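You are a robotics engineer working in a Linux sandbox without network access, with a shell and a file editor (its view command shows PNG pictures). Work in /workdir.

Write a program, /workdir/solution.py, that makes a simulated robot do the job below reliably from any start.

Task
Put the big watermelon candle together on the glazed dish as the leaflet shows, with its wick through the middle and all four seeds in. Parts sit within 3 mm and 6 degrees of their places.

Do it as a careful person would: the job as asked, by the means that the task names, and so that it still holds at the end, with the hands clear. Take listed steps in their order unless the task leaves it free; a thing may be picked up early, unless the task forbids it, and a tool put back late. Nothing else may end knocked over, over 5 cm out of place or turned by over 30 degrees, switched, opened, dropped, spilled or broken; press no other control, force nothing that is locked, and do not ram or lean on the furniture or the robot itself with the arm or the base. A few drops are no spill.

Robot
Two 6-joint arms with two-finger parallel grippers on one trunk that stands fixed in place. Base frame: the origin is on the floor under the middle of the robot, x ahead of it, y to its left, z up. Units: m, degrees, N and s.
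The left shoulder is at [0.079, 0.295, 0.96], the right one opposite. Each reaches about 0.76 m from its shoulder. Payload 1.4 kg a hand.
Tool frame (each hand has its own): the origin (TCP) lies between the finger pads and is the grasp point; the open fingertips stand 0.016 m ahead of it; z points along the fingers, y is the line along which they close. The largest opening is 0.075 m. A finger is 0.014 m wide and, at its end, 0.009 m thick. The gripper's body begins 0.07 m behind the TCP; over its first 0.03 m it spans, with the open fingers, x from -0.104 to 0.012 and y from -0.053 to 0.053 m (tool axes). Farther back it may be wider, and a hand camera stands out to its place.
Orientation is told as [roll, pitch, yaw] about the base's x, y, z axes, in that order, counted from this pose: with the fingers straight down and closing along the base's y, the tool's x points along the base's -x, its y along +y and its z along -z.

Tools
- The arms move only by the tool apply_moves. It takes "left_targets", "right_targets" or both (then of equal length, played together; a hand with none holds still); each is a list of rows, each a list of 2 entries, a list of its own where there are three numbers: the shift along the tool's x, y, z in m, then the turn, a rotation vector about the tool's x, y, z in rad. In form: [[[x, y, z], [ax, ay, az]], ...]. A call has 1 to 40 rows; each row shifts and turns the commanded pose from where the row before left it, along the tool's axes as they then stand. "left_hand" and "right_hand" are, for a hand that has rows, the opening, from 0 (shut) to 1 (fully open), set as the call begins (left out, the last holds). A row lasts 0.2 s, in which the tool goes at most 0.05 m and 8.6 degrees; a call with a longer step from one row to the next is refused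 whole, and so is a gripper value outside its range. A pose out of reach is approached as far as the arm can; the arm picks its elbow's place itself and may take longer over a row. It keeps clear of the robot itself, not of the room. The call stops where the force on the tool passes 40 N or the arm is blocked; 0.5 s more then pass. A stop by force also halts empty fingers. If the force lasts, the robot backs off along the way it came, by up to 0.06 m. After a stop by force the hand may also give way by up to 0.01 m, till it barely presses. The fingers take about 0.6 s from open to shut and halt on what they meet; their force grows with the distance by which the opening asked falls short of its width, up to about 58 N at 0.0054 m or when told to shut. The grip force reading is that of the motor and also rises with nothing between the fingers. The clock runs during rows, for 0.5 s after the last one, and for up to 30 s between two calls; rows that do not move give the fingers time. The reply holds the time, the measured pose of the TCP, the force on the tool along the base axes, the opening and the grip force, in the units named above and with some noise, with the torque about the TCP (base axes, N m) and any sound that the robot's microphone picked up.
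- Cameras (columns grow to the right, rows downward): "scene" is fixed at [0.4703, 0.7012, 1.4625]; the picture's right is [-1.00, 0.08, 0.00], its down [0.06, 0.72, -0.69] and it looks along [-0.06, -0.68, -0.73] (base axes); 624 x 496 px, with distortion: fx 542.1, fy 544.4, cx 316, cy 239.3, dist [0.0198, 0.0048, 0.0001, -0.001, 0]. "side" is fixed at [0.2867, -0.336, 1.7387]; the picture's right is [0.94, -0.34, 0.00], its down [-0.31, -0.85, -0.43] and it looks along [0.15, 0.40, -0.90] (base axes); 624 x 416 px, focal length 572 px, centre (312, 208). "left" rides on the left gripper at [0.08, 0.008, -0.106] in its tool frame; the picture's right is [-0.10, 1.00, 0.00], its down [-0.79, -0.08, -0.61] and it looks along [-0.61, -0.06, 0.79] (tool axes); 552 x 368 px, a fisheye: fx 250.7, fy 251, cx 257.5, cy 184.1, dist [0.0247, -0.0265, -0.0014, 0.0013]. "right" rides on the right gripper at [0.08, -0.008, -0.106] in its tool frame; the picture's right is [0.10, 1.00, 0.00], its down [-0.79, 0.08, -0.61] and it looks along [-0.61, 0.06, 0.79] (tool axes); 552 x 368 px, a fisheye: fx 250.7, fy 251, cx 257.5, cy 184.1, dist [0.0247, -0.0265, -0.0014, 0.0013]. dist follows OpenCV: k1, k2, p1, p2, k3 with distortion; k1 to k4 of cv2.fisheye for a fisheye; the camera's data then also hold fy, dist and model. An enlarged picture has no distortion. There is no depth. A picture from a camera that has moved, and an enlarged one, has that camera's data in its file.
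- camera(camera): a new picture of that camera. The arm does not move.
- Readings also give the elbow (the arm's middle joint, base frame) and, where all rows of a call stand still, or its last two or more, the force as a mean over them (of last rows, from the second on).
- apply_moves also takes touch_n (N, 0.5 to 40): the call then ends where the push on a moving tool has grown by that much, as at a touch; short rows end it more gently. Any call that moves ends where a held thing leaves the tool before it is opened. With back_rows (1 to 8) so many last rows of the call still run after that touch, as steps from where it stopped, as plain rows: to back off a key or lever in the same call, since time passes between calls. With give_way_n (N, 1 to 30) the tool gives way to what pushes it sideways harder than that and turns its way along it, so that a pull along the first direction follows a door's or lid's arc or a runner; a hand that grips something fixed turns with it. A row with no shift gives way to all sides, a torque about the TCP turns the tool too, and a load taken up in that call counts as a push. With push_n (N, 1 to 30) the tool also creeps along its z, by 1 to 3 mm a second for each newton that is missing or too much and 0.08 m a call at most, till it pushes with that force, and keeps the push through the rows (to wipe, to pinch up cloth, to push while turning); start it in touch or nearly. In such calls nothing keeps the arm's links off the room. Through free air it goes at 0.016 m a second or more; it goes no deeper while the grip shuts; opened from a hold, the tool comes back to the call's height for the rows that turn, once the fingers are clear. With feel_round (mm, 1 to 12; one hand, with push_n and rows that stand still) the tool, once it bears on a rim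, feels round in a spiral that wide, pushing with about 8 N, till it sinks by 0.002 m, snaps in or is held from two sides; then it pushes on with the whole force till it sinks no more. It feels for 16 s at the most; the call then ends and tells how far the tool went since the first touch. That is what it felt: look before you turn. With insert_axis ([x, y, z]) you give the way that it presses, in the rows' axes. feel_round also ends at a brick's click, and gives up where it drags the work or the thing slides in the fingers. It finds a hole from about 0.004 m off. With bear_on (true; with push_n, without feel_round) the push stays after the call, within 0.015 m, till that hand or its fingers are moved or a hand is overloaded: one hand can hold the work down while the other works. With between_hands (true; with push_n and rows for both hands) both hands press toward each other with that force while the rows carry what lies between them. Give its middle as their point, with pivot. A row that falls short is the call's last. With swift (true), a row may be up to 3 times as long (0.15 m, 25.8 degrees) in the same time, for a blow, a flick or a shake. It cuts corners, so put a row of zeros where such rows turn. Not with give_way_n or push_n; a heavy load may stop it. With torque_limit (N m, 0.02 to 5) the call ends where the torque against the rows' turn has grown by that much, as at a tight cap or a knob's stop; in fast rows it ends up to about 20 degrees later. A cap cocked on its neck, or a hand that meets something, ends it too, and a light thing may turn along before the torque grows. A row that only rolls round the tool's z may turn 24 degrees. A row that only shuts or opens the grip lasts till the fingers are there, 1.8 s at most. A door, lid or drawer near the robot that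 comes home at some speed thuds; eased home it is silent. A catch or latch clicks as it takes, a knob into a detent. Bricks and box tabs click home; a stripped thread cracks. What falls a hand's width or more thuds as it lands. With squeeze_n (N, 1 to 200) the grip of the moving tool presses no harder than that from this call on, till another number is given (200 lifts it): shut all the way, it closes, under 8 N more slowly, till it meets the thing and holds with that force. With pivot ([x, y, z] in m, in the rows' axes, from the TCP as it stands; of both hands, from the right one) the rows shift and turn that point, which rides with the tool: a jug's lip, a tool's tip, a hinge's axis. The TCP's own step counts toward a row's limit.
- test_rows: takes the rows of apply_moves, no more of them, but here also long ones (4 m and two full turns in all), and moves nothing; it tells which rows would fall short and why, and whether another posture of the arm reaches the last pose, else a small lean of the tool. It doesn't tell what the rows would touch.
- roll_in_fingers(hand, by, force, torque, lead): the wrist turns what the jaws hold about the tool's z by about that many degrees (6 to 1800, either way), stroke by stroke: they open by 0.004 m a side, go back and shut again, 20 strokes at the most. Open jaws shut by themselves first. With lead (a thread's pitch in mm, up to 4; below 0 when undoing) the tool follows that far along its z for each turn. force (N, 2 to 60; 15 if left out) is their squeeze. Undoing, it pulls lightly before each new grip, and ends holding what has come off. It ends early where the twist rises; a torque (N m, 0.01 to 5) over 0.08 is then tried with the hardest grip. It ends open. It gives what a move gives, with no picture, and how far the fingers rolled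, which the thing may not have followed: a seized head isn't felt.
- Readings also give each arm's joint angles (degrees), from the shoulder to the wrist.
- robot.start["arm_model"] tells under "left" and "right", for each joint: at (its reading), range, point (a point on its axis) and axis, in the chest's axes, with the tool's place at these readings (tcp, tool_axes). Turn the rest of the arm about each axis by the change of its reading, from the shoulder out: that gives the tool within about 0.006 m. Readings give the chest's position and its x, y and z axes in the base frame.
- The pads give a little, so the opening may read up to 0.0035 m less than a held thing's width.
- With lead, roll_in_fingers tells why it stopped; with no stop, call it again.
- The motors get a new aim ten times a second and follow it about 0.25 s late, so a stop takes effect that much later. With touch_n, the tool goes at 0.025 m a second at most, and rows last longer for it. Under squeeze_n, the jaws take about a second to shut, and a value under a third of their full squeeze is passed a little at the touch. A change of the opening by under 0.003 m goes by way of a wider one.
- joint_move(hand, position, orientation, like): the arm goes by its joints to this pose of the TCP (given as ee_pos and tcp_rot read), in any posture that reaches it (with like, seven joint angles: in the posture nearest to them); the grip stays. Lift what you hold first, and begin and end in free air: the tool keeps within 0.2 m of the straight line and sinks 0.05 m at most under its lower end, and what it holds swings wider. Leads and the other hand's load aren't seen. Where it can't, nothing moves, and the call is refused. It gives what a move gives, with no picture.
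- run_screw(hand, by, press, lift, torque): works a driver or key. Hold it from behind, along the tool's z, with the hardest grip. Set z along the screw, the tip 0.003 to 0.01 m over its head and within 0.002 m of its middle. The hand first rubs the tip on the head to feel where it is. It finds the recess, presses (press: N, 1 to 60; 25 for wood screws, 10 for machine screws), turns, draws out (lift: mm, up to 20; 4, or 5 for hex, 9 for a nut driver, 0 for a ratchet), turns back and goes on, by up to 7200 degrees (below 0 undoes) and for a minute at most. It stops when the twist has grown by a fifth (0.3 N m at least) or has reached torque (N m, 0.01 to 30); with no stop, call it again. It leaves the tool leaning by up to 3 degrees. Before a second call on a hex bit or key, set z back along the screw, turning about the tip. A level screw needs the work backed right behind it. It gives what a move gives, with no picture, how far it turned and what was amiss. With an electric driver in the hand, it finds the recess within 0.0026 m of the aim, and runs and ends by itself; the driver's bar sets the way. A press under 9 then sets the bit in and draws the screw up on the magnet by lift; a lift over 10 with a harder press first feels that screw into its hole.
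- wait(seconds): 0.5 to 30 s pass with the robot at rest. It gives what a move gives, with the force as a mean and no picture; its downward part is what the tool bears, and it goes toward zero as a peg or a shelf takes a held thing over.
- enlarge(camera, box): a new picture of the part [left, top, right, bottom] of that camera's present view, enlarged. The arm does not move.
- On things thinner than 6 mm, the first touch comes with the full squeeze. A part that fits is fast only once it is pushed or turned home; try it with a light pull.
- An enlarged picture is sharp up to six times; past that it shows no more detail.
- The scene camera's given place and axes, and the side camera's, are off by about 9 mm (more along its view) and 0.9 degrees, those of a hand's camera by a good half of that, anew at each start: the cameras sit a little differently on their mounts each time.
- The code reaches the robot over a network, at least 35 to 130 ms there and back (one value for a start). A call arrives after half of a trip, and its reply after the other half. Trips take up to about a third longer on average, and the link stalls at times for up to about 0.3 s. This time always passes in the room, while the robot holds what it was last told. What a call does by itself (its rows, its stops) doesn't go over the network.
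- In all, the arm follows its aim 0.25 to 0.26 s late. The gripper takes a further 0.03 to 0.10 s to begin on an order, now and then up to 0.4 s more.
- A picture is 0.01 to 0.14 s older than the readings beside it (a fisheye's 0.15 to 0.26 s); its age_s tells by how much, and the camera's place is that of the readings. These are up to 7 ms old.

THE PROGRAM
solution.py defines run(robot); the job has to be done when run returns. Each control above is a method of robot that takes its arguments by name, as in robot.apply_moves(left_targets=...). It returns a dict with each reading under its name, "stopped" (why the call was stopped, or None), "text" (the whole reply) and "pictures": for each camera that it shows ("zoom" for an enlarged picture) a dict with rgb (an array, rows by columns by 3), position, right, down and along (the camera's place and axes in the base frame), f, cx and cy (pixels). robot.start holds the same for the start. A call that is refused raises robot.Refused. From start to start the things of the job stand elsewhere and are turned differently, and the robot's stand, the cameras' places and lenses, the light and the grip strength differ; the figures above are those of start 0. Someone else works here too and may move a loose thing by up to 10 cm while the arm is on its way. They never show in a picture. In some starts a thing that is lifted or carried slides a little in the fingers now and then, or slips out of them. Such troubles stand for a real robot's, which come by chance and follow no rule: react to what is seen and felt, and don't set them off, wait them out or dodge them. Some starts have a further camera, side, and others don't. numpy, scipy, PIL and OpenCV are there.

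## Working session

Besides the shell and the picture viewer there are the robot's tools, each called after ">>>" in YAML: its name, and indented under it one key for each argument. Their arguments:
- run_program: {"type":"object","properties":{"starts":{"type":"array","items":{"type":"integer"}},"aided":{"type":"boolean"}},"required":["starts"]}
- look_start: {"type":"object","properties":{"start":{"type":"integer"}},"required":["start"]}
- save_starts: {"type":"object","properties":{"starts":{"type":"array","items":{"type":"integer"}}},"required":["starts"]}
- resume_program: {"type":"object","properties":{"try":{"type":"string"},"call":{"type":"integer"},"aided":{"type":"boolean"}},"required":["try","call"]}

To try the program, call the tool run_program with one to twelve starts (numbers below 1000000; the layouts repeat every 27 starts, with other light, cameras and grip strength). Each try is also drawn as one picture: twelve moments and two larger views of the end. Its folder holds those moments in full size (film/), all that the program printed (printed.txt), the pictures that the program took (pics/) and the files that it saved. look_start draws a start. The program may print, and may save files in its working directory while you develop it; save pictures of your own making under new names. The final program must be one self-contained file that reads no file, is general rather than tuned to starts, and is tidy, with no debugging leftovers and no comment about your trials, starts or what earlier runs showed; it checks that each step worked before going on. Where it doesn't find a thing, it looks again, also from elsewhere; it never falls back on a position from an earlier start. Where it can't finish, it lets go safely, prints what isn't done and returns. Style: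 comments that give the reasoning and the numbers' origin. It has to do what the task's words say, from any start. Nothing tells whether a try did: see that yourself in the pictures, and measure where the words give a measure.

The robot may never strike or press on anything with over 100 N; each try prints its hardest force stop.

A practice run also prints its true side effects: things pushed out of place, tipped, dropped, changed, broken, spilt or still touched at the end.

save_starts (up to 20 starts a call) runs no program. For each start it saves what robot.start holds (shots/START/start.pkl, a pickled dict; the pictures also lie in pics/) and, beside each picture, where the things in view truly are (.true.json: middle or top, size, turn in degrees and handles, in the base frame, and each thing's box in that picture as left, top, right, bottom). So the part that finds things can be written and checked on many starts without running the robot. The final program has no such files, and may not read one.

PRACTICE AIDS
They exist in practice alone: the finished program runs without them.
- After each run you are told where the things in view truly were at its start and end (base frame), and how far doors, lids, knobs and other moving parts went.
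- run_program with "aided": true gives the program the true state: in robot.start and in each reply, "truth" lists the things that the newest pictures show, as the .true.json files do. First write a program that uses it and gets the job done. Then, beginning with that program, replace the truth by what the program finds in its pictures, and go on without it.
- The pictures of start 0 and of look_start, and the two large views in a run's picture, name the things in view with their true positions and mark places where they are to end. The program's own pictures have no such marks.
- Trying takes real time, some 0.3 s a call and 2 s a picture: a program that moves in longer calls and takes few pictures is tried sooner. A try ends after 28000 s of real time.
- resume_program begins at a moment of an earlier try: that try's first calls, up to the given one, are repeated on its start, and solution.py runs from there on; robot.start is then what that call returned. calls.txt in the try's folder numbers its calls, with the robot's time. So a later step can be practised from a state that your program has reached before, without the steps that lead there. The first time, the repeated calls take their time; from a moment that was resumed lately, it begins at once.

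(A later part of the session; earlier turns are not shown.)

View /tmp/m.png

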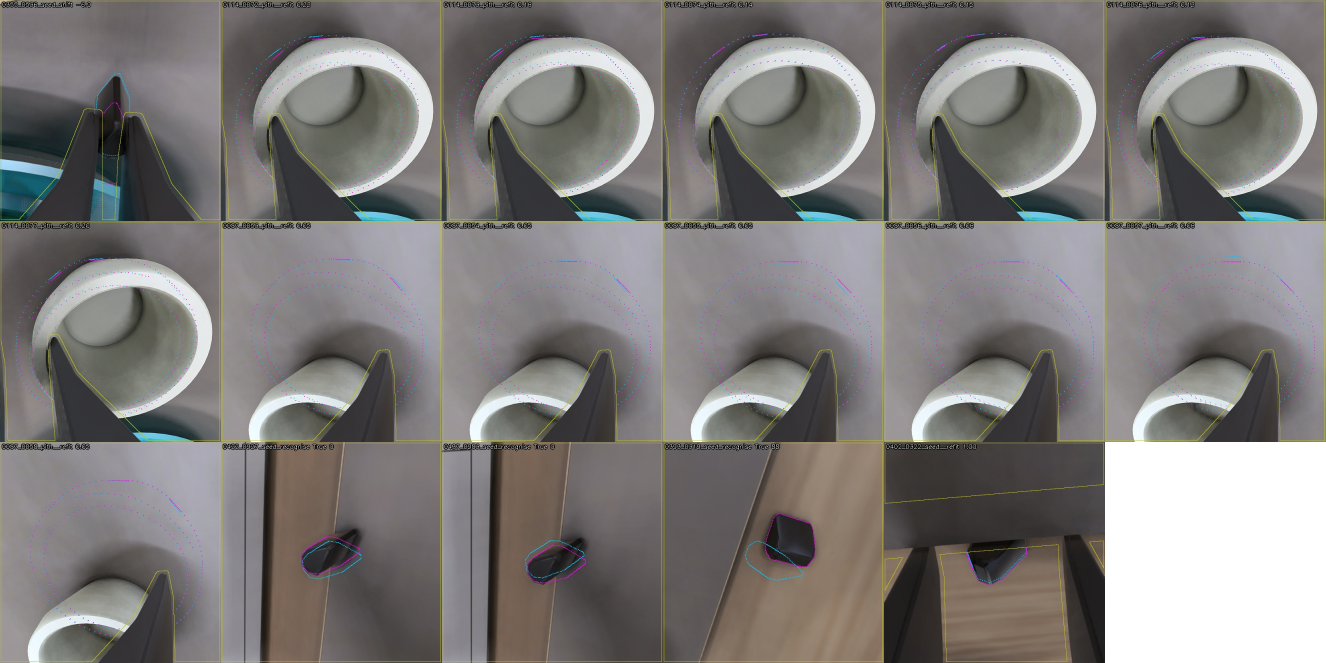

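```bash
cd /workdir; ls; wc -l src/*.py; cat src/i_hands.py
```

```text
__pycache__
dev
pics
runs
shots
solution.py
src
src_v024
src_v025b
start0
   175 src/a_geometry.py
   292 src/b_vision.py
   228 src/c_shapes.py
   321 src/d_arm.py
   152 src/e_room.py
   321 src/f_planner.py
   123 src/g_spot.py
   315 src/h_eyes.py
   279 src/i_hands.py
   365 src/j_job.py
    15 src/z_run.py
  2586 total
# ---------------------------------------------------------------------------------------------
# Taking and putting
# ---------------------------------------------------------------------------------------------

PADS = shift(z=12.5 * MM)  # where the pads bear on a part
SQUEEZE = {RIND: 25, PITH: 25, WICK: 10, HEART: 25, SEED: 30}
# How far off its aim a part may land, in mm. The heart's funnel will centre the wick.
LANDING = {RIND: 0.9, PITH: 0.9, WICK: 2.0, HEART: 0.9}


class Hands:
    def __init__(self, room, arms, eyes):
        self.room, self.arms, self.eyes = room, arms, eyes

    def go(self, arm, goal):
        """Takes an arm to a pose in free air; the other arm first gets out of its way."""
        for other in self.arms:
            if other is not arm:
                self.park(other)
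        self._travel(arm, goal)

    def park(self, arm):
        if not is_parked(arm):
            self._travel(arm, PARKING[arm.hand])

    def _travel(self, arm, goal):
        for q in Planner(self.room, self.arms, arm.held).route(arm, goal, arm.opening):
            arm.glide(q)

    def look(self, arm):
        """A wide picture. It renews the calibration here, and shows if anything has been moved."""
        picture = arm.look()
        self.eyes.take_bearings(arm, picture, arm.links)
        self.eyes.follow_dish(picture)
        for part in self.room.parts[1:]:
            if part.base is None and not part.lost and self.eyes.is_gone(part, picture):
                part.lost = True
        return picture

    def views(self, point, distance, count, *tried):
        """Brings a hand's camera to look at the point from one side after another."""
        for arm, tool in Planner(self.room, self.arms).viewpoints(point, distance, count, tried):
            if arm.opening < MAX_OPENING - 5 * MM:
                arm.open_to(MAX_OPENING)
            self.go(arm, tool)
            yield arm

    # Taking

    def _refit(self, part, picture, spread, reach, enough=0.55):
        """Measures again a part that is at rest."""
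        fit = self.eyes.fit_again(part, picture, spread, reach)
        if fit.support < enough:
            part.checked = False
            raise Trouble(f"the {part.shape.name} is not where it was seen")
        return fit

    def _close_in(self, part, hold):
        """Brings the open fingers round a part, aiming by pictures from over it and from there."""
        arm, eyes = hold.arm, self.eyes
        grounded = self.room.over_ground(part.pose @ hold.grip) < 2 * MM

        def aim():
            tool = part.pose @ hold.grip
            return raised(tool, grounded * (1 * MM - self.room.over_ground(tool)))

        rise = part.top + HOVER - lowest_tip(aim())
        self.go(arm, raised(aim(), rise))
        self.look(arm)
        for other in self.room.parts:
            if other.lost:
                raise Trouble(f"the {other.shape.name} is no longer where it was")
        # From so low a hand, the board may hide too much of the part to measure it better.
        in_view = eyes.share_in_view(part, arm.camera) > 0.45
        if in_view:
            fit = self._refit(part, arm.zoom(part.solid, 8 * MM), eyes.at_rest(part, 4), 5 * MM)
            part.pose = fit.pose
        if Planner(self.room, self.arms, part).clearance(arm, aim(), hold.opening) < -1.5 * MM:
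            raise Trouble(f"the fingers have no room round the {part.shape.name} as it is now seen")
        arm.settle(raised(aim(), rise), TIPS, within(3, 8, 3))
        arm.settle(aim(), TIPS, within(2.2, 1.5, 2.5))
        if in_view:
            doubt = fit.covariance + np.diag(spread_of(0.6, 0.3, 0.2) ** 2)  # as the hand has moved
            # In the hand's shadow, fewer of its edges show.
            part.pose = self._refit(part, arm.zoom(part.solid, 6 * MM), doubt, 2.5 * MM, 0.4).pose
            arm.settle(aim(), TIPS, within(2.7, 1.8, 3))
        if grounded:
            arm.sink_till_borne(0.8 * DEG, 2)

    def take(self, part, hold):
        arm = hold.arm
        arm.take_aim()
        arm.open_to(hold.opening)
        self._close_in(part, hold)
        arm.open_to(0, SQUEEZE[part.shape])
        # The pads give by up to 3.5 mm.
        if not max(0.4 * MM, hold.width - 4.5 * MM) < arm.opening < hold.width + 3 * MM:
            part.checked = False
            raise Trouble(f"the fingers shut to {arm.opening / MM:.1f} mm on the {part.shape.name}")
        # The pads centre and square the part; along them it stays as it was seen.
        off = gap(PADS, inverse(arm.tool) @ part.pose @ hold.grip @ PADS) * [1, 0, 1, 0, 1, 0]
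        arm.held, arm.in_hand = part, nudged(PADS, off) @ inverse(hold.grip @ PADS)
        arm.empty_below = max(0.3 * MM, 0.4 * arm.opening)
        # Straight up till it is out of whatever it stood in.
        around = [other.top for other in self.room.round_about(part, DISH, RIND, PITH, WICK, HEART)]
        part.base = None
        arm.rise(max(0.02, max(around, default=0) + 0.01 - part.solid[:, 2].min()))
        if hold.exact:
            self._check_held(arm, arm.zoom(carry(arm.tool @ arm.in_hand, part.shape.solid), 8 * MM), True)

    def _check_held(self, arm, picture, just_taken=False):
        """Measures how the part lies in the fingers, in which it may slide and swing."""
        part = arm.held
        part.pose = arm.tool @ arm.in_hand
        if part.shape is SEED:
            part.pose = shift(*self._seed_slide(part, picture, just_taken)) @ part.pose
        else:
            part.pose = self._fit_held(arm, picture)
        arm.in_hand = inverse(arm.tool) @ part.pose

    def _seed_slide(self, seed, picture, just_taken):
        """A seed is taken up to a millimetre off the aim, and from then on can only slide down."""
        if just_taken and self.eyes.is_askew(seed, picture):
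            raise Trouble("the seed has turned in the fingers")
        seen = self.eyes.seed_shift(seed, picture)
        if seen is None:
            return np.zeros(3)
        if length(seen) > (1.5 if just_taken else 0.8) * MM and seen[2] < 0:
            return -UP * length(seen) / max(0.4, -unit(seen)[2])
        if length(seen) > 2.5 * MM:
            raise Trouble("the seed sits askew in the fingers")
        return seen * just_taken

    def _fit_held(self, arm, picture):
        part = arm.held
        # It slides along the pads and swings about them, a rim also across them. The wick's
        # little disc tells its distance too poorly to show a slide.
        pads = arm.tool @ PADS
        slide = 0.1 * MM if part.shape is WICK else 1.5 * MM
        spread = covariance_along(pads, [slide, 0.5 * MM, slide, 2.5 * DEG, 3 * DEG, 1.5 * DEG])
        lever = np.eye(6)
        lever[:3, 3:] = np.cross(np.eye(3), part.pose[:3, 3] - pads[:3, 3]).T
        spread = lever @ spread @ lever.T
        fit = self.eyes.fit(part, picture, spread, 4 * MM)
        if fit.support < 0.7:  # it may have slid much farther than it usually does
            wide = self.eyes.fit(part, picture, 16 * spread, 10 * MM)
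            fit = wide if wide.support > max(0.65, fit.support + 0.05) else fit
        if fit.support < 0.4:
            raise Trouble(f"the {part.shape.name} is not in the fingers as it was")
        return fit.pose

    # Putting

    def _line_up(self, arm, end, height, base, seat):
        """Holds the part over its seat on the base, and gives where one picture shows that to be."""
        part, foot = arm.held, arm.in_hand[:3, 3]
        arm.settle(raised(end, height) @ inverse(arm.in_hand), foot, within(2.5, 3, 2.5))
        part.pose = arm.tool @ arm.in_hand
        picture = arm.zoom(np.vstack([part.solid, base.solid]), 3 * MM)
        self._check_held(arm, picture)
        end = self._refit(base, picture, self.eyes.at_rest(base, 3), 4 * MM).pose @ seat
        if part.shape is not SEED:
            arm.settle(raised(end, height) @ inverse(arm.in_hand), foot, within(1.2, 3, 2))
        return end

    @staticmethod
    def _swing_in(arm, end):
        """Sets a seed well into its pocket, to drop the rest; gives how far over the end it is.

        The pocket has less play than the joints scatter. So the seed is first brought, by as
        many steps as it takes, onto the arc along which the shoulder alone will swing it in.
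        """
        def height():
            return gap(end, arm.tool @ arm.in_hand)[2]

        # The arc is slanted. It crosses the pocket's axis where the chamfers end, 1.7 mm down,
        # and is begun 4 mm over the heart.
        q = arm.joints(raised(end, 4.8 * MM) @ inverse(arm.in_hand))
        way = jacobian(lambda q: arm.calibration.tool(q) @ arm.in_hand, q)[:3, 1]
        arm.settle(arm.calibration.tool(q + 5.7 * MM / way[2] * SHOULDER), arm.in_hand[:3, 3],
                   within(0.55, 2.2, 2.5, way), tries=16)
        for _ in range(2):
            if height() > 3.3 * MM:
                arm.sink(max(arm.RUN_UP, (2.0 * MM - height()) / way[2]))
        return height()

    @staticmethod
    def _lower(arm, end, allowed):
        """Lowers the part till it bears; gives how far over the end it then is.

        The forces read are too rough to feel so light a touch. But the joints are soft: when the
        part bears, the hand stays behind its command. The last two millimetres are left to the
        shoulder alone, as other joints would go on after the touch and drag the part.
        """
        def miss(turn=0.0):
            return gap(end, arm.calibration.tool(arm.links + turn * SHOULDER) @ arm.in_hand)[:3]

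        def reaches(goal):
            arm.step(goal, arm.in_hand[:3, 3], within(0.5, 1.5, 1.5), free=False)
            return gap(goal, arm.tool)[2] < 6 * MM

        goal = end @ inverse(arm.in_hand)
        for height in np.array([40, 12]) * MM:
            if miss()[2] > height + 8 * MM and not reaches(raised(goal, height)):
                return miss()[2]
        for tries_left in (3, 2, 1, 0):
            if not reaches(arm.calibration.tool(arm.joints(goal) - 0.3 * DEG * SHOULDER)):
                return miss()[2]
            way = miss(DEG) - miss()
            landing = miss() - way * miss()[2] / way[2]
            if not tries_left or length(landing) < allowed * (1.6 - 0.2 * tries_left):
                break
            reaches(raised(goal, 10 * MM))  # the joints scatter, so another go may land better
        arm.sink_till_borne(1.1 * DEG, 4)
        return miss()[2]

    def put(self, arm, end, rise, base):
        """Puts the part into the candle, coming down by the rise."""
        part, seat = arm.held, inverse(base.pose) @ end
        self.go(arm, raised(end, rise) @ inverse(arm.in_hand))
        for _ in range(3):
            end = self._line_up(arm, end, rise, base, seat)
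            # Whatever a part can catch on is 5 mm or more over its seat; the wick may have slid.
            short = (self._swing_in(arm, end) if part.shape is SEED
                     else self._lower(arm, end, LANDING[part.shape] * MM))
            print("  short", round(short / MM, 1), gap(end, arm.tool @ arm.in_hand) / spread_of(1, 1, 1))
            if short < (12 if part.shape is WICK else 3.7) * MM:
                part.base = base
                self.let_go(arm, base.pose @ seat)
                return
            arm.rise(rise - short)
        raise Trouble(f"the {part.shape.name} stops {short / MM:.0f} mm short of its place")

    def centre(self, heart):
        """Shuts the fingers round the dish's axis, which slides the heart there, and lets go.

        The pith and the rind are drawn along as far as they are off by more than their play.
        """
        off = gap(self.room.dish.pose, heart.pose)[:3] * [1, 1, 0]
        centred = shift(*-off) @ heart.pose
        holds = Planner(self.room, self.arms, heart).holds(HEART, centred, True, unit(off))
        if not holds:
            raise Trouble("the fingers have no room round the heart")
        arm, tool = holds[0].arm, centred @ holds[0].grip
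        top = max(part.top for part in self.room.parts if part.base)
        rise = top + HOVER - lowest_tip(tool)
        arm.take_aim()
        arm.open_to(holds[0].opening)
        self.go(arm, raised(tool, rise))
        picture = arm.zoom(np.vstack([heart.solid, self.room.dish.solid]), 3 * MM)
        if not self.eyes.seated_fit(heart, picture):
            raise Trouble("the heart is not where it was seen")
        tool = arm.camera @ inverse(picture.pose) @ tool  # the dish has shown where the hand truly is
        arm.settle(raised(tool, rise), TIPS, within(3, 8, 3))
        arm.settle(tool, TIPS, within(0.7, 1.5, 2))
        arm.open_to(0, SQUEEZE[HEART] / 2)
        self.room.move(heart, centred)
        self.withdraw(arm, top)

    def put_down(self, arm, end):
        part = arm.held
        self.go(arm, raised(end, HOVER) @ inverse(arm.in_hand))
        arm.settle(raised(end, HOVER) @ inverse(arm.in_hand), arm.in_hand[:3, 3], within(4, 4, 2.5))
        self._lower(arm, end, 5 * MM)
        self.let_go(arm, end)

    def let_go(self, arm, pose):
        part, arm.held = arm.held, None
        part.pose, part.checked = pose, False
        self.withdraw(arm, part.top)

    def withdraw(self, arm, top):
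        """Opens the fingers a little, and rises till they are over the height."""
        arm.open_to(arm.opening + 2 * LET_GO + 1 * MM)
        for _ in range(3):
            if lowest_tip(arm.tool) < top + HOVER / 2:
                arm.rise(top + HOVER - lowest_tip(arm.tool))
```

```bash
cd /workdir; cat src/j_job.py src/z_run.py
```

```text
# ---------------------------------------------------------------------------------------------
# The job
# ---------------------------------------------------------------------------------------------

# Poses from which the left hand looks; the right hand's are their mirror images.
OVERLOOK = [(0.33, 0.17, 0.95, -25), (0.30, 0.10, 0.97, 0), (0.36, 0.14, 0.97, -60)]
# From the dish: x, y, the height, the heading and the pitch. They turn every joint well, as the
# calibration needs, and see each place from several sides.
SURVEY = [(-0.09, 0.14, 0.95, -25, 5), (-0.03, 0.10, 0.90, 0, 0), (-0.01, 0.03, 0.87, -95, 12),
          (0.09, 0.06, 0.88, -20, 25), (0.0, 0.06, 0.87, 40, 18), (0.06, 0.26, 0.88, 0, 20),
          (0.03, 0.27, 0.87, 75, 5), (-0.05, 0.30, 0.89, -65, 10), (-0.05, 0.27, 0.90, 0, -5)]
# The leaflet's steps after the dish, which is there already, and what each part goes on.
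ORDER = [RIND, PITH, WICK, HEART] + [SEED] * 4
BASES = {RIND: DISH, PITH: RIND, WICK: PITH, HEART: PITH, SEED: HEART}


def pockets_of(heart):
    """The four seeds' poses, each with its tip toward the wick."""
    return [heart.pose @ spin("z", k * math.pi / 2) @ shift(HEART.POCKET_RADIUS, 0, SEED.seat)
            @ spin("z", math.pi) for k in range(4)]


class Job:
    def __init__(self, robot):
        self.robot = robot
        self.arms = [Arm(robot, hand) for hand in SIDE]
        for arm in self.arms:
            arm.take_aim()
            arm.open_to(MAX_OPENING)
            arm.glide(arm.joints(PARKING[arm.hand]))
        self.room = Room(self.find_board())
        self.eyes = Eyes(self.room)
        self.hands = Hands(self.room, self.arms, self.eyes)
        self.leads = {}     # for each shape, further places where it may have been spotted
        self.vain_searches = collections.Counter()
        self.upset = False  # whether the last step failed halfway
        self.inspected = False  # whether the finished candle has had its last look

    def find_board(self):
        """The board's middle, by the dish on it, seen from high over anything on the table."""
        for (x, y, z, heading), arm in itertools.product(OVERLOOK, self.arms):
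            side = SIDE[arm.hand]
            arm.glide(arm.joints(shift(x, side * y, z) @ tool_turn(side * heading * DEG, 5 * DEG)))
            picture = arm.look()
            dish = spot_dish(picture)
            if dish is not None:
                room = Room(np.array([dish[0], dish[1], BOARD_TOP]) - DISH_ON_BOARD)
                Eyes(room).find_grey(arm, picture)
                if Eyes(room).take_bearings(arm, picture, arm.links):
                    # The shoulder's seeming shift is the board's; the calibration starts anew.
                    board = room.board - np.append(arm.calibration.errors[6:8], 0)
                    arm.calibration = Calibration(arm.hand, arm.calibration.mount)
                    return board
            arm.glide(arm.joints(PARKING[arm.hand]))
        raise Trouble("the dish and its board are not to be seen")

    def survey_poses(self, arm):
        side, planner = SIDE[arm.hand], Planner(self.room, self.arms)
        for x, y, z, heading, pitch in SURVEY:
            place = self.room.board + DISH_ON_BOARD + [x, side * y, z - BOARD_TOP]
            inward = unit((arm_root(arm.hand) - place) * [1, 1, 0])
            for pull, more in sorted(itertools.product(np.arange(0, 0.2, 0.01), (0, 8, 16)),
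                                     key=lambda pair: pair[0] + 0.004 * pair[1]):
                tool = shift(*place + pull * inward) @ tool_turn(side * heading * DEG, (pitch + more) * DEG)
                if planner.joint_strain(arm, tool) < 2 and planner.clearance(arm, tool, MAX_OPENING) > 0.04:
                    yield tool
                    break

    def survey(self):
        """Calibrates both arms; gives wide pictures of everything on the table."""
        pictures = []
        for arm in self.arms:
            waiting, mounted = [], bool(arm.calibration.sights)
            arm.open_to(MAX_OPENING)
            for tool in self.survey_poses(arm):
                self.hands.go(arm, tool)
                if not mounted:
                    self.eyes.find_grey(arm, arm.look())
                    mounted = self.eyes.find_mount(arm)
                    if not mounted:
                        continue
                waiting.append((arm.look(), arm.links))
                if self.eyes.take_bearings(arm, *waiting[-1]):
                    pictures.append(waiting.pop()[0])
            pictures += [picture for picture, links in waiting
                         if self.eyes.take_bearings(arm, picture, links)]
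            if len(arm.calibration.sights) < 5:
                raise Trouble(f"the {arm.hand} camera does not make out the board")
        return pictures

    # Finding the parts

    def parts_of(self, shape):
        return [part for part in self.room.parts if part.shape is shape]

    def take_stock(self):
        """Spots the parts, the big ones first, as they hide the small ones."""
        pictures = self.survey()
        for shape in (RIND, HEART, PITH):
            self.leads[shape] = candidates(self.room, pictures, shape)
            for pose in self.leads[shape]:
                part = Part(shape, pose)
                whole = [each for each in pictures if each.sees(each.pixels(part.solid)).mean() > 0.9]
                whole.sort(key=lambda picture: length(picture.eye - part.middle))
                if any(self.eyes.recognise(part, picture) for picture in whole[:3]):
                    self.room.parts.append(part)
                    break
        self.eyes.find_leaflet(pictures)
        for shape in (SEED, WICK):
            self.leads[shape] = candidates(self.room, pictures, shape)
            for _ in range(min(len(self.leads[shape]), ORDER.count(shape))):
                self.room.parts.append(Part(shape, self.leads[shape].pop(0)))

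    def examine(self, part):
        """Looks closely at a part that is only spotted, if need be from a second side."""
        for arm in self.hands.views(part.middle, 0.055 + part.shape.radius + part.shape.height / 4, 2):
            self.hands.look(arm)
            if self.eyes.recognise(part, arm.zoom(part.solid, 8 * MM + 0.3 * part.shape.radius)):
                part.lost = False
                return True
        return False

    def _leads(self, shape, lost):
        """Where to look for a part: round where it was lost, then ever more widely."""
        if lost is not None:
            place = lost.middle * [1, 1, 0] + BOARD_TOP * UP
            pictures = [self.hands.look(arm) for arm in self.hands.views(place, 0.15, 4)]
            near = [pose for pose in candidates(self.room, pictures, shape)
                    if length(pose[:3, 3] - place) < 0.25]
            yield from near[:3]
        leads, self.leads[shape] = self.leads[shape], []
        yield from leads[:3]
        yield from candidates(self.room, self.survey(), shape)[:4]

    def search(self, shape, lost=None):
        """Finds a part of this shape that is not on the map."""
        for pose in self._leads(shape, lost):
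            part = Part(shape, pose)
            self.room.parts.append(part)
            try:
                found = self.examine(part)
            finally:
                self.room.parts.remove(part)
            if found:
                self.room.parts.append(part)
                break
        else:
            self.vain_searches[shape] += 1
        self.room.parts = [each for each in self.room.parts if each is not lost]
        if self.vain_searches[shape] == 3:
            raise NotFound(f"the {shape.name} is not to be found")

    def bring_map_up_to_date(self, shape):
        """Sees to it that all parts are on the map, and that the loose ones of this shape are measured.

        A part that is not found holds up the work only when it is needed, as it may be hidden
        behind another till then.
        """
        for _ in range(12):
            lost = [part for part in self.room.parts if part.lost]
            loose = [part for part in self.parts_of(shape) if part.base is None]
            missing = [each for each in ORDER if len(self.parts_of(each)) < ORDER.count(each)
                       and (not self.vain_searches[each] or each is shape and not loose)]
            unchecked = [part for part in loose if not part.checked]
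            if lost:
                self.search(lost[0].shape, lost[0])
            elif missing:
                self.search(missing[0])
            elif unchecked:
                part = min(unchecked, key=lambda part: length(part.middle - self.busy_arm().tool[:3, 3]))
                part.lost = not self.examine(part)
            else:
                return
        raise Trouble("the parts are not where they are seen")

    # Building

    def busy_arm(self):
        return min(self.arms, key=is_parked)

    def goals(self, shape, base):
        """A function that lists the (pose, cost) places on the base for a part at some pose."""
        # It goes on the dish's axis as far as its play allows (2.2 mm for the rind, 1.3 mm for
        # the others), so that the small misses don't add up.
        inward = gap(base.pose, self.room.dish.pose)[:3] * [1, 1, 0]
        seat = shift(*carry(base.pose, [0, 0, shape.seat]) + unit(inward) * min(length(inward), 0.8 * MM))

        def cost(yaw):
            # A hand turns by 90 degrees either way, so pockets in line with an arm are best filled.
            return (shape is HEART) * sum(
                math.sin(2 * (yaw - bearing(seat[:3, 3] - arm_root(hand)))) ** 2 for hand in SIDE)

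        return lambda pose: [(seat @ spin("z", yaw), cost(yaw)) for yaw in bearing(pose[:, 0]) + HEADINGS]

    def next_seed(self, heart, rise):
        """The seed and pocket to begin with, so that all pairs together are easiest."""
        seeds = self.parts_of(SEED)
        pockets = [pocket for pocket in pockets_of(heart) if all(
            length(gap(pocket, seed.pose)[:3]) > 0.01 for seed in seeds if seed.base)]
        costs = {}
        for seed in (seed for seed in seeds if seed.base is None):
            planner = Planner(self.room, self.arms, seed)
            costs[seed] = [planner.finish(seed.pose, lambda _, pocket=pocket: [(pocket, 0)], rise)[0]
                           for pocket in pockets]
        pairings = [list(zip(costs, order)) for order in itertools.permutations(range(len(pockets)))]
        pairs = min(pairings, key=lambda pairs: sum(min(costs[seed][k], 15) for seed, k in pairs))
        seed, k = min(pairs, key=lambda pair: min(costs[pair[0]][pair[1]], 15)
                      + 20 * length(pair[0].middle - self.busy_arm().tool[:3, 3]))
        return seed, lambda _: [(pockets[k], 0)]

    def move_one(self, shape, base):
        """Moves a loose part of the shape onto the base, or to a place on the way there."""
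        in_the_way = [base] + (self.parts_of(WICK) if shape is HEART else [])
        rise = max(part.top for part in in_the_way) - base.pose[2, 3] - shape.seat + 10 * MM
        if shape is SEED:
            part, goals = self.next_seed(base, rise)
        else:
            part, goals = self.parts_of(shape)[0], self.goals(shape, base)
        hold, end, final = Planner(self.room, self.arms, part).transfer(goals, rise)
        self.hands.take(part, hold)
        if final:
            self.hands.put(hold.arm, end, rise, base)
            for wick in in_the_way[1:]:  # it should now stand out of the heart's hole
                wick.pose = shift(*gap(wick.pose, part.pose)[:2]) @ wick.pose
            self.check_seats([part] + in_the_way[1:], hold.arm)
        else:
            self.hands.put_down(hold.arm, end)

    def clear_away(self, part):
        """Takes a part out of the candle again and puts it on the board."""
        hold, end, _ = Planner(self.room, self.arms, part).transfer(lambda _: [], HOVER)
        self.hands.take(part, hold)
        self.hands.put_down(hold.arm, end)

    # Checking

    def seat_of(self, part):
        """The pose that a part in the candle should have."""
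        base = part.base
        if part.shape is SEED:
            return min(pockets_of(base), key=lambda pocket: length(gap(pocket, part.pose)[:3]))
        return shift(*carry(base.pose, [0, 0, part.shape.seat])) @ spin("z", bearing(part.pose[:, 0]))

    def is_off(self, part, pose):
        """The task allows 3 mm and 6 degrees; the measure is good to a sixth of that."""
        off = gap(self.seat_of(part), pose)
        if part.shape is WICK:
            return length(off[:2]) > 5 * MM  # the heart's funnel takes in nearly twice that
        if part.shape is SEED:
            return length(off[:2]) > 2.6 * MM or abs(off[5]) > 5 * DEG
        return length(off[:2]) > 2.8 * MM  # more than its play, so it has caught on something

    def check_seats(self, parts, *arms):
        """Measures parts in the candle: with the arms that are over it, then from other sides."""
        poor = {part: [] for part in parts}
        others = self.hands.views(parts[0].middle, 0.1, 3, *(arm.camera for arm in arms))
        for view, arm in enumerate(itertools.chain(arms, others)):
            if view >= len(arms):
                self.hands.look(arm)
            frames = [part.base if part.shape is SEED else self.room.dish for part in poor]
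            picture = arm.zoom(np.vstack([part.solid for part in [*poor, *frames]]), 3 * MM)
            for part in list(poor):
                fit = self.eyes.seated_fit(part, picture)
                print(" ", part.shape.name, fit and (f"{fit.support:.2f}", gap(self.seat_of(part), fit.pose) / spread_of(1, 1, 1)))
                if fit and self.is_off(part, fit.pose):
                    poor[part].append(fit)
                elif fit:
                    self.room.move(part, fit.pose)
                    part.checked = True
                    del poor[part]
            if not poor:
                return
        for part, fits in poor.items():
            part.base, part.lost, part.checked = None, not fits, True
            if fits:
                part.pose = max(fits, key=support_of).pose
        raise Trouble("not in place: " + ", ".join(part.shape.name for part in poor))

    def doubt_the_top(self):
        """Has the uppermost parts of the candle checked anew."""
        for part in self.placed():
            part.checked &= any(other.base is part for other in self.room.parts)

    def recover(self):
        """After a step has failed: nothing in the fingers, and these clear of everything."""
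        for arm in self.arms:
            arm.take_aim()
            if not is_parked(arm):
                arm.mishaps.append(arm.tool)
            if arm.held:
                self.hands.put_down(arm, Planner(self.room, self.arms, arm.held).aside(arm))
            elif not is_parked(arm):
                near = [top for x, y, radius, top in self.room.posts()
                        if length(arm.tool[:2, 3] - [x, y]) < radius + 0.05]
                self.hands.withdraw(arm, max(near, default=BOARD_TOP))

    # The whole

    def placed(self):
        return sorted((part for part in self.room.parts if part.base),
                      key=lambda part: ORDER.index(part.shape))

    def to_do(self):
        placed = collections.Counter(part.shape for part in self.placed())
        return list((collections.Counter(ORDER) - placed).elements())

    def finish_off(self):
        """The seeds push the candle about as they go in, and the parts' plays add up to over 3 mm."""
        heart = self.parts_of(HEART)[0]
        for _ in range(4):
            self.check_seats([heart])
            if length(gap(self.room.dish.pose, heart.pose)[:2]) < 1.5 * MM:
                break
            self.hands.centre(heart)
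        self.doubt_the_top()  # a later seed's fingers may also have met an earlier one

    def advance(self):
        """Does what is next; tells whether there was anything left to do."""
        if self.upset:
            self.recover()
            self.upset = False
        placed, to_do = self.placed(), self.to_do()
        if not to_do and not self.inspected:
            self.finish_off()
        self.inspected = not to_do
        unchecked = [part for part in placed if not part.checked]
        if unchecked:
            self.check_seats(unchecked)
        elif to_do and placed and ORDER.index(placed[-1].shape) > ORDER.index(to_do[0]):
            self.clear_away(placed[-1])
        elif to_do:
            self.bring_map_up_to_date(to_do[0])
            self.move_one(to_do[0], self.parts_of(BASES[to_do[0]])[0])
        return bool(unchecked or to_do)

    def build(self):
        """Works till the candle is done, or till twenty steps in a row have brought it no further."""
        fewest, steps = len(ORDER), 0
        while steps < 20:
            try:
                if not self.advance():
                    return
            except NotFound:
                raise
            except Trouble as trouble:
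                print(trouble)
                self.upset = True
                if any(length((arm.tool[:3, 3] - self.room.dish.middle)[:2]) < 0.12 for arm in self.arms):
                    self.doubt_the_top()
            left = len(self.to_do())
            fewest, steps = min(fewest, left), steps + 1 if left >= fewest else 0
        raise Trouble("the steps keep failing")

    def leave(self):
        """Lets go safely of whatever is held, and takes the hands clear."""
        for _ in range(3):
            try:
                if self.upset:
                    self.recover()
                for arm in self.arms:
                    self.hands.park(arm)
                return
            except Trouble as trouble:
                print(trouble)
                self.upset = True


def run(robot):
    job = None
    try:
        job = Job(robot)
        job.take_stock()
        job.build()
    except Trouble as trouble:
        print(f"Giving up, as {trouble}.")
    if job:
        job.leave()
    to_do = job.to_do() if job else ORDER
    print("Not in the candle: " + ", ".join(shape.name for shape in to_do) if to_do
          else "The candle is put together.")
```

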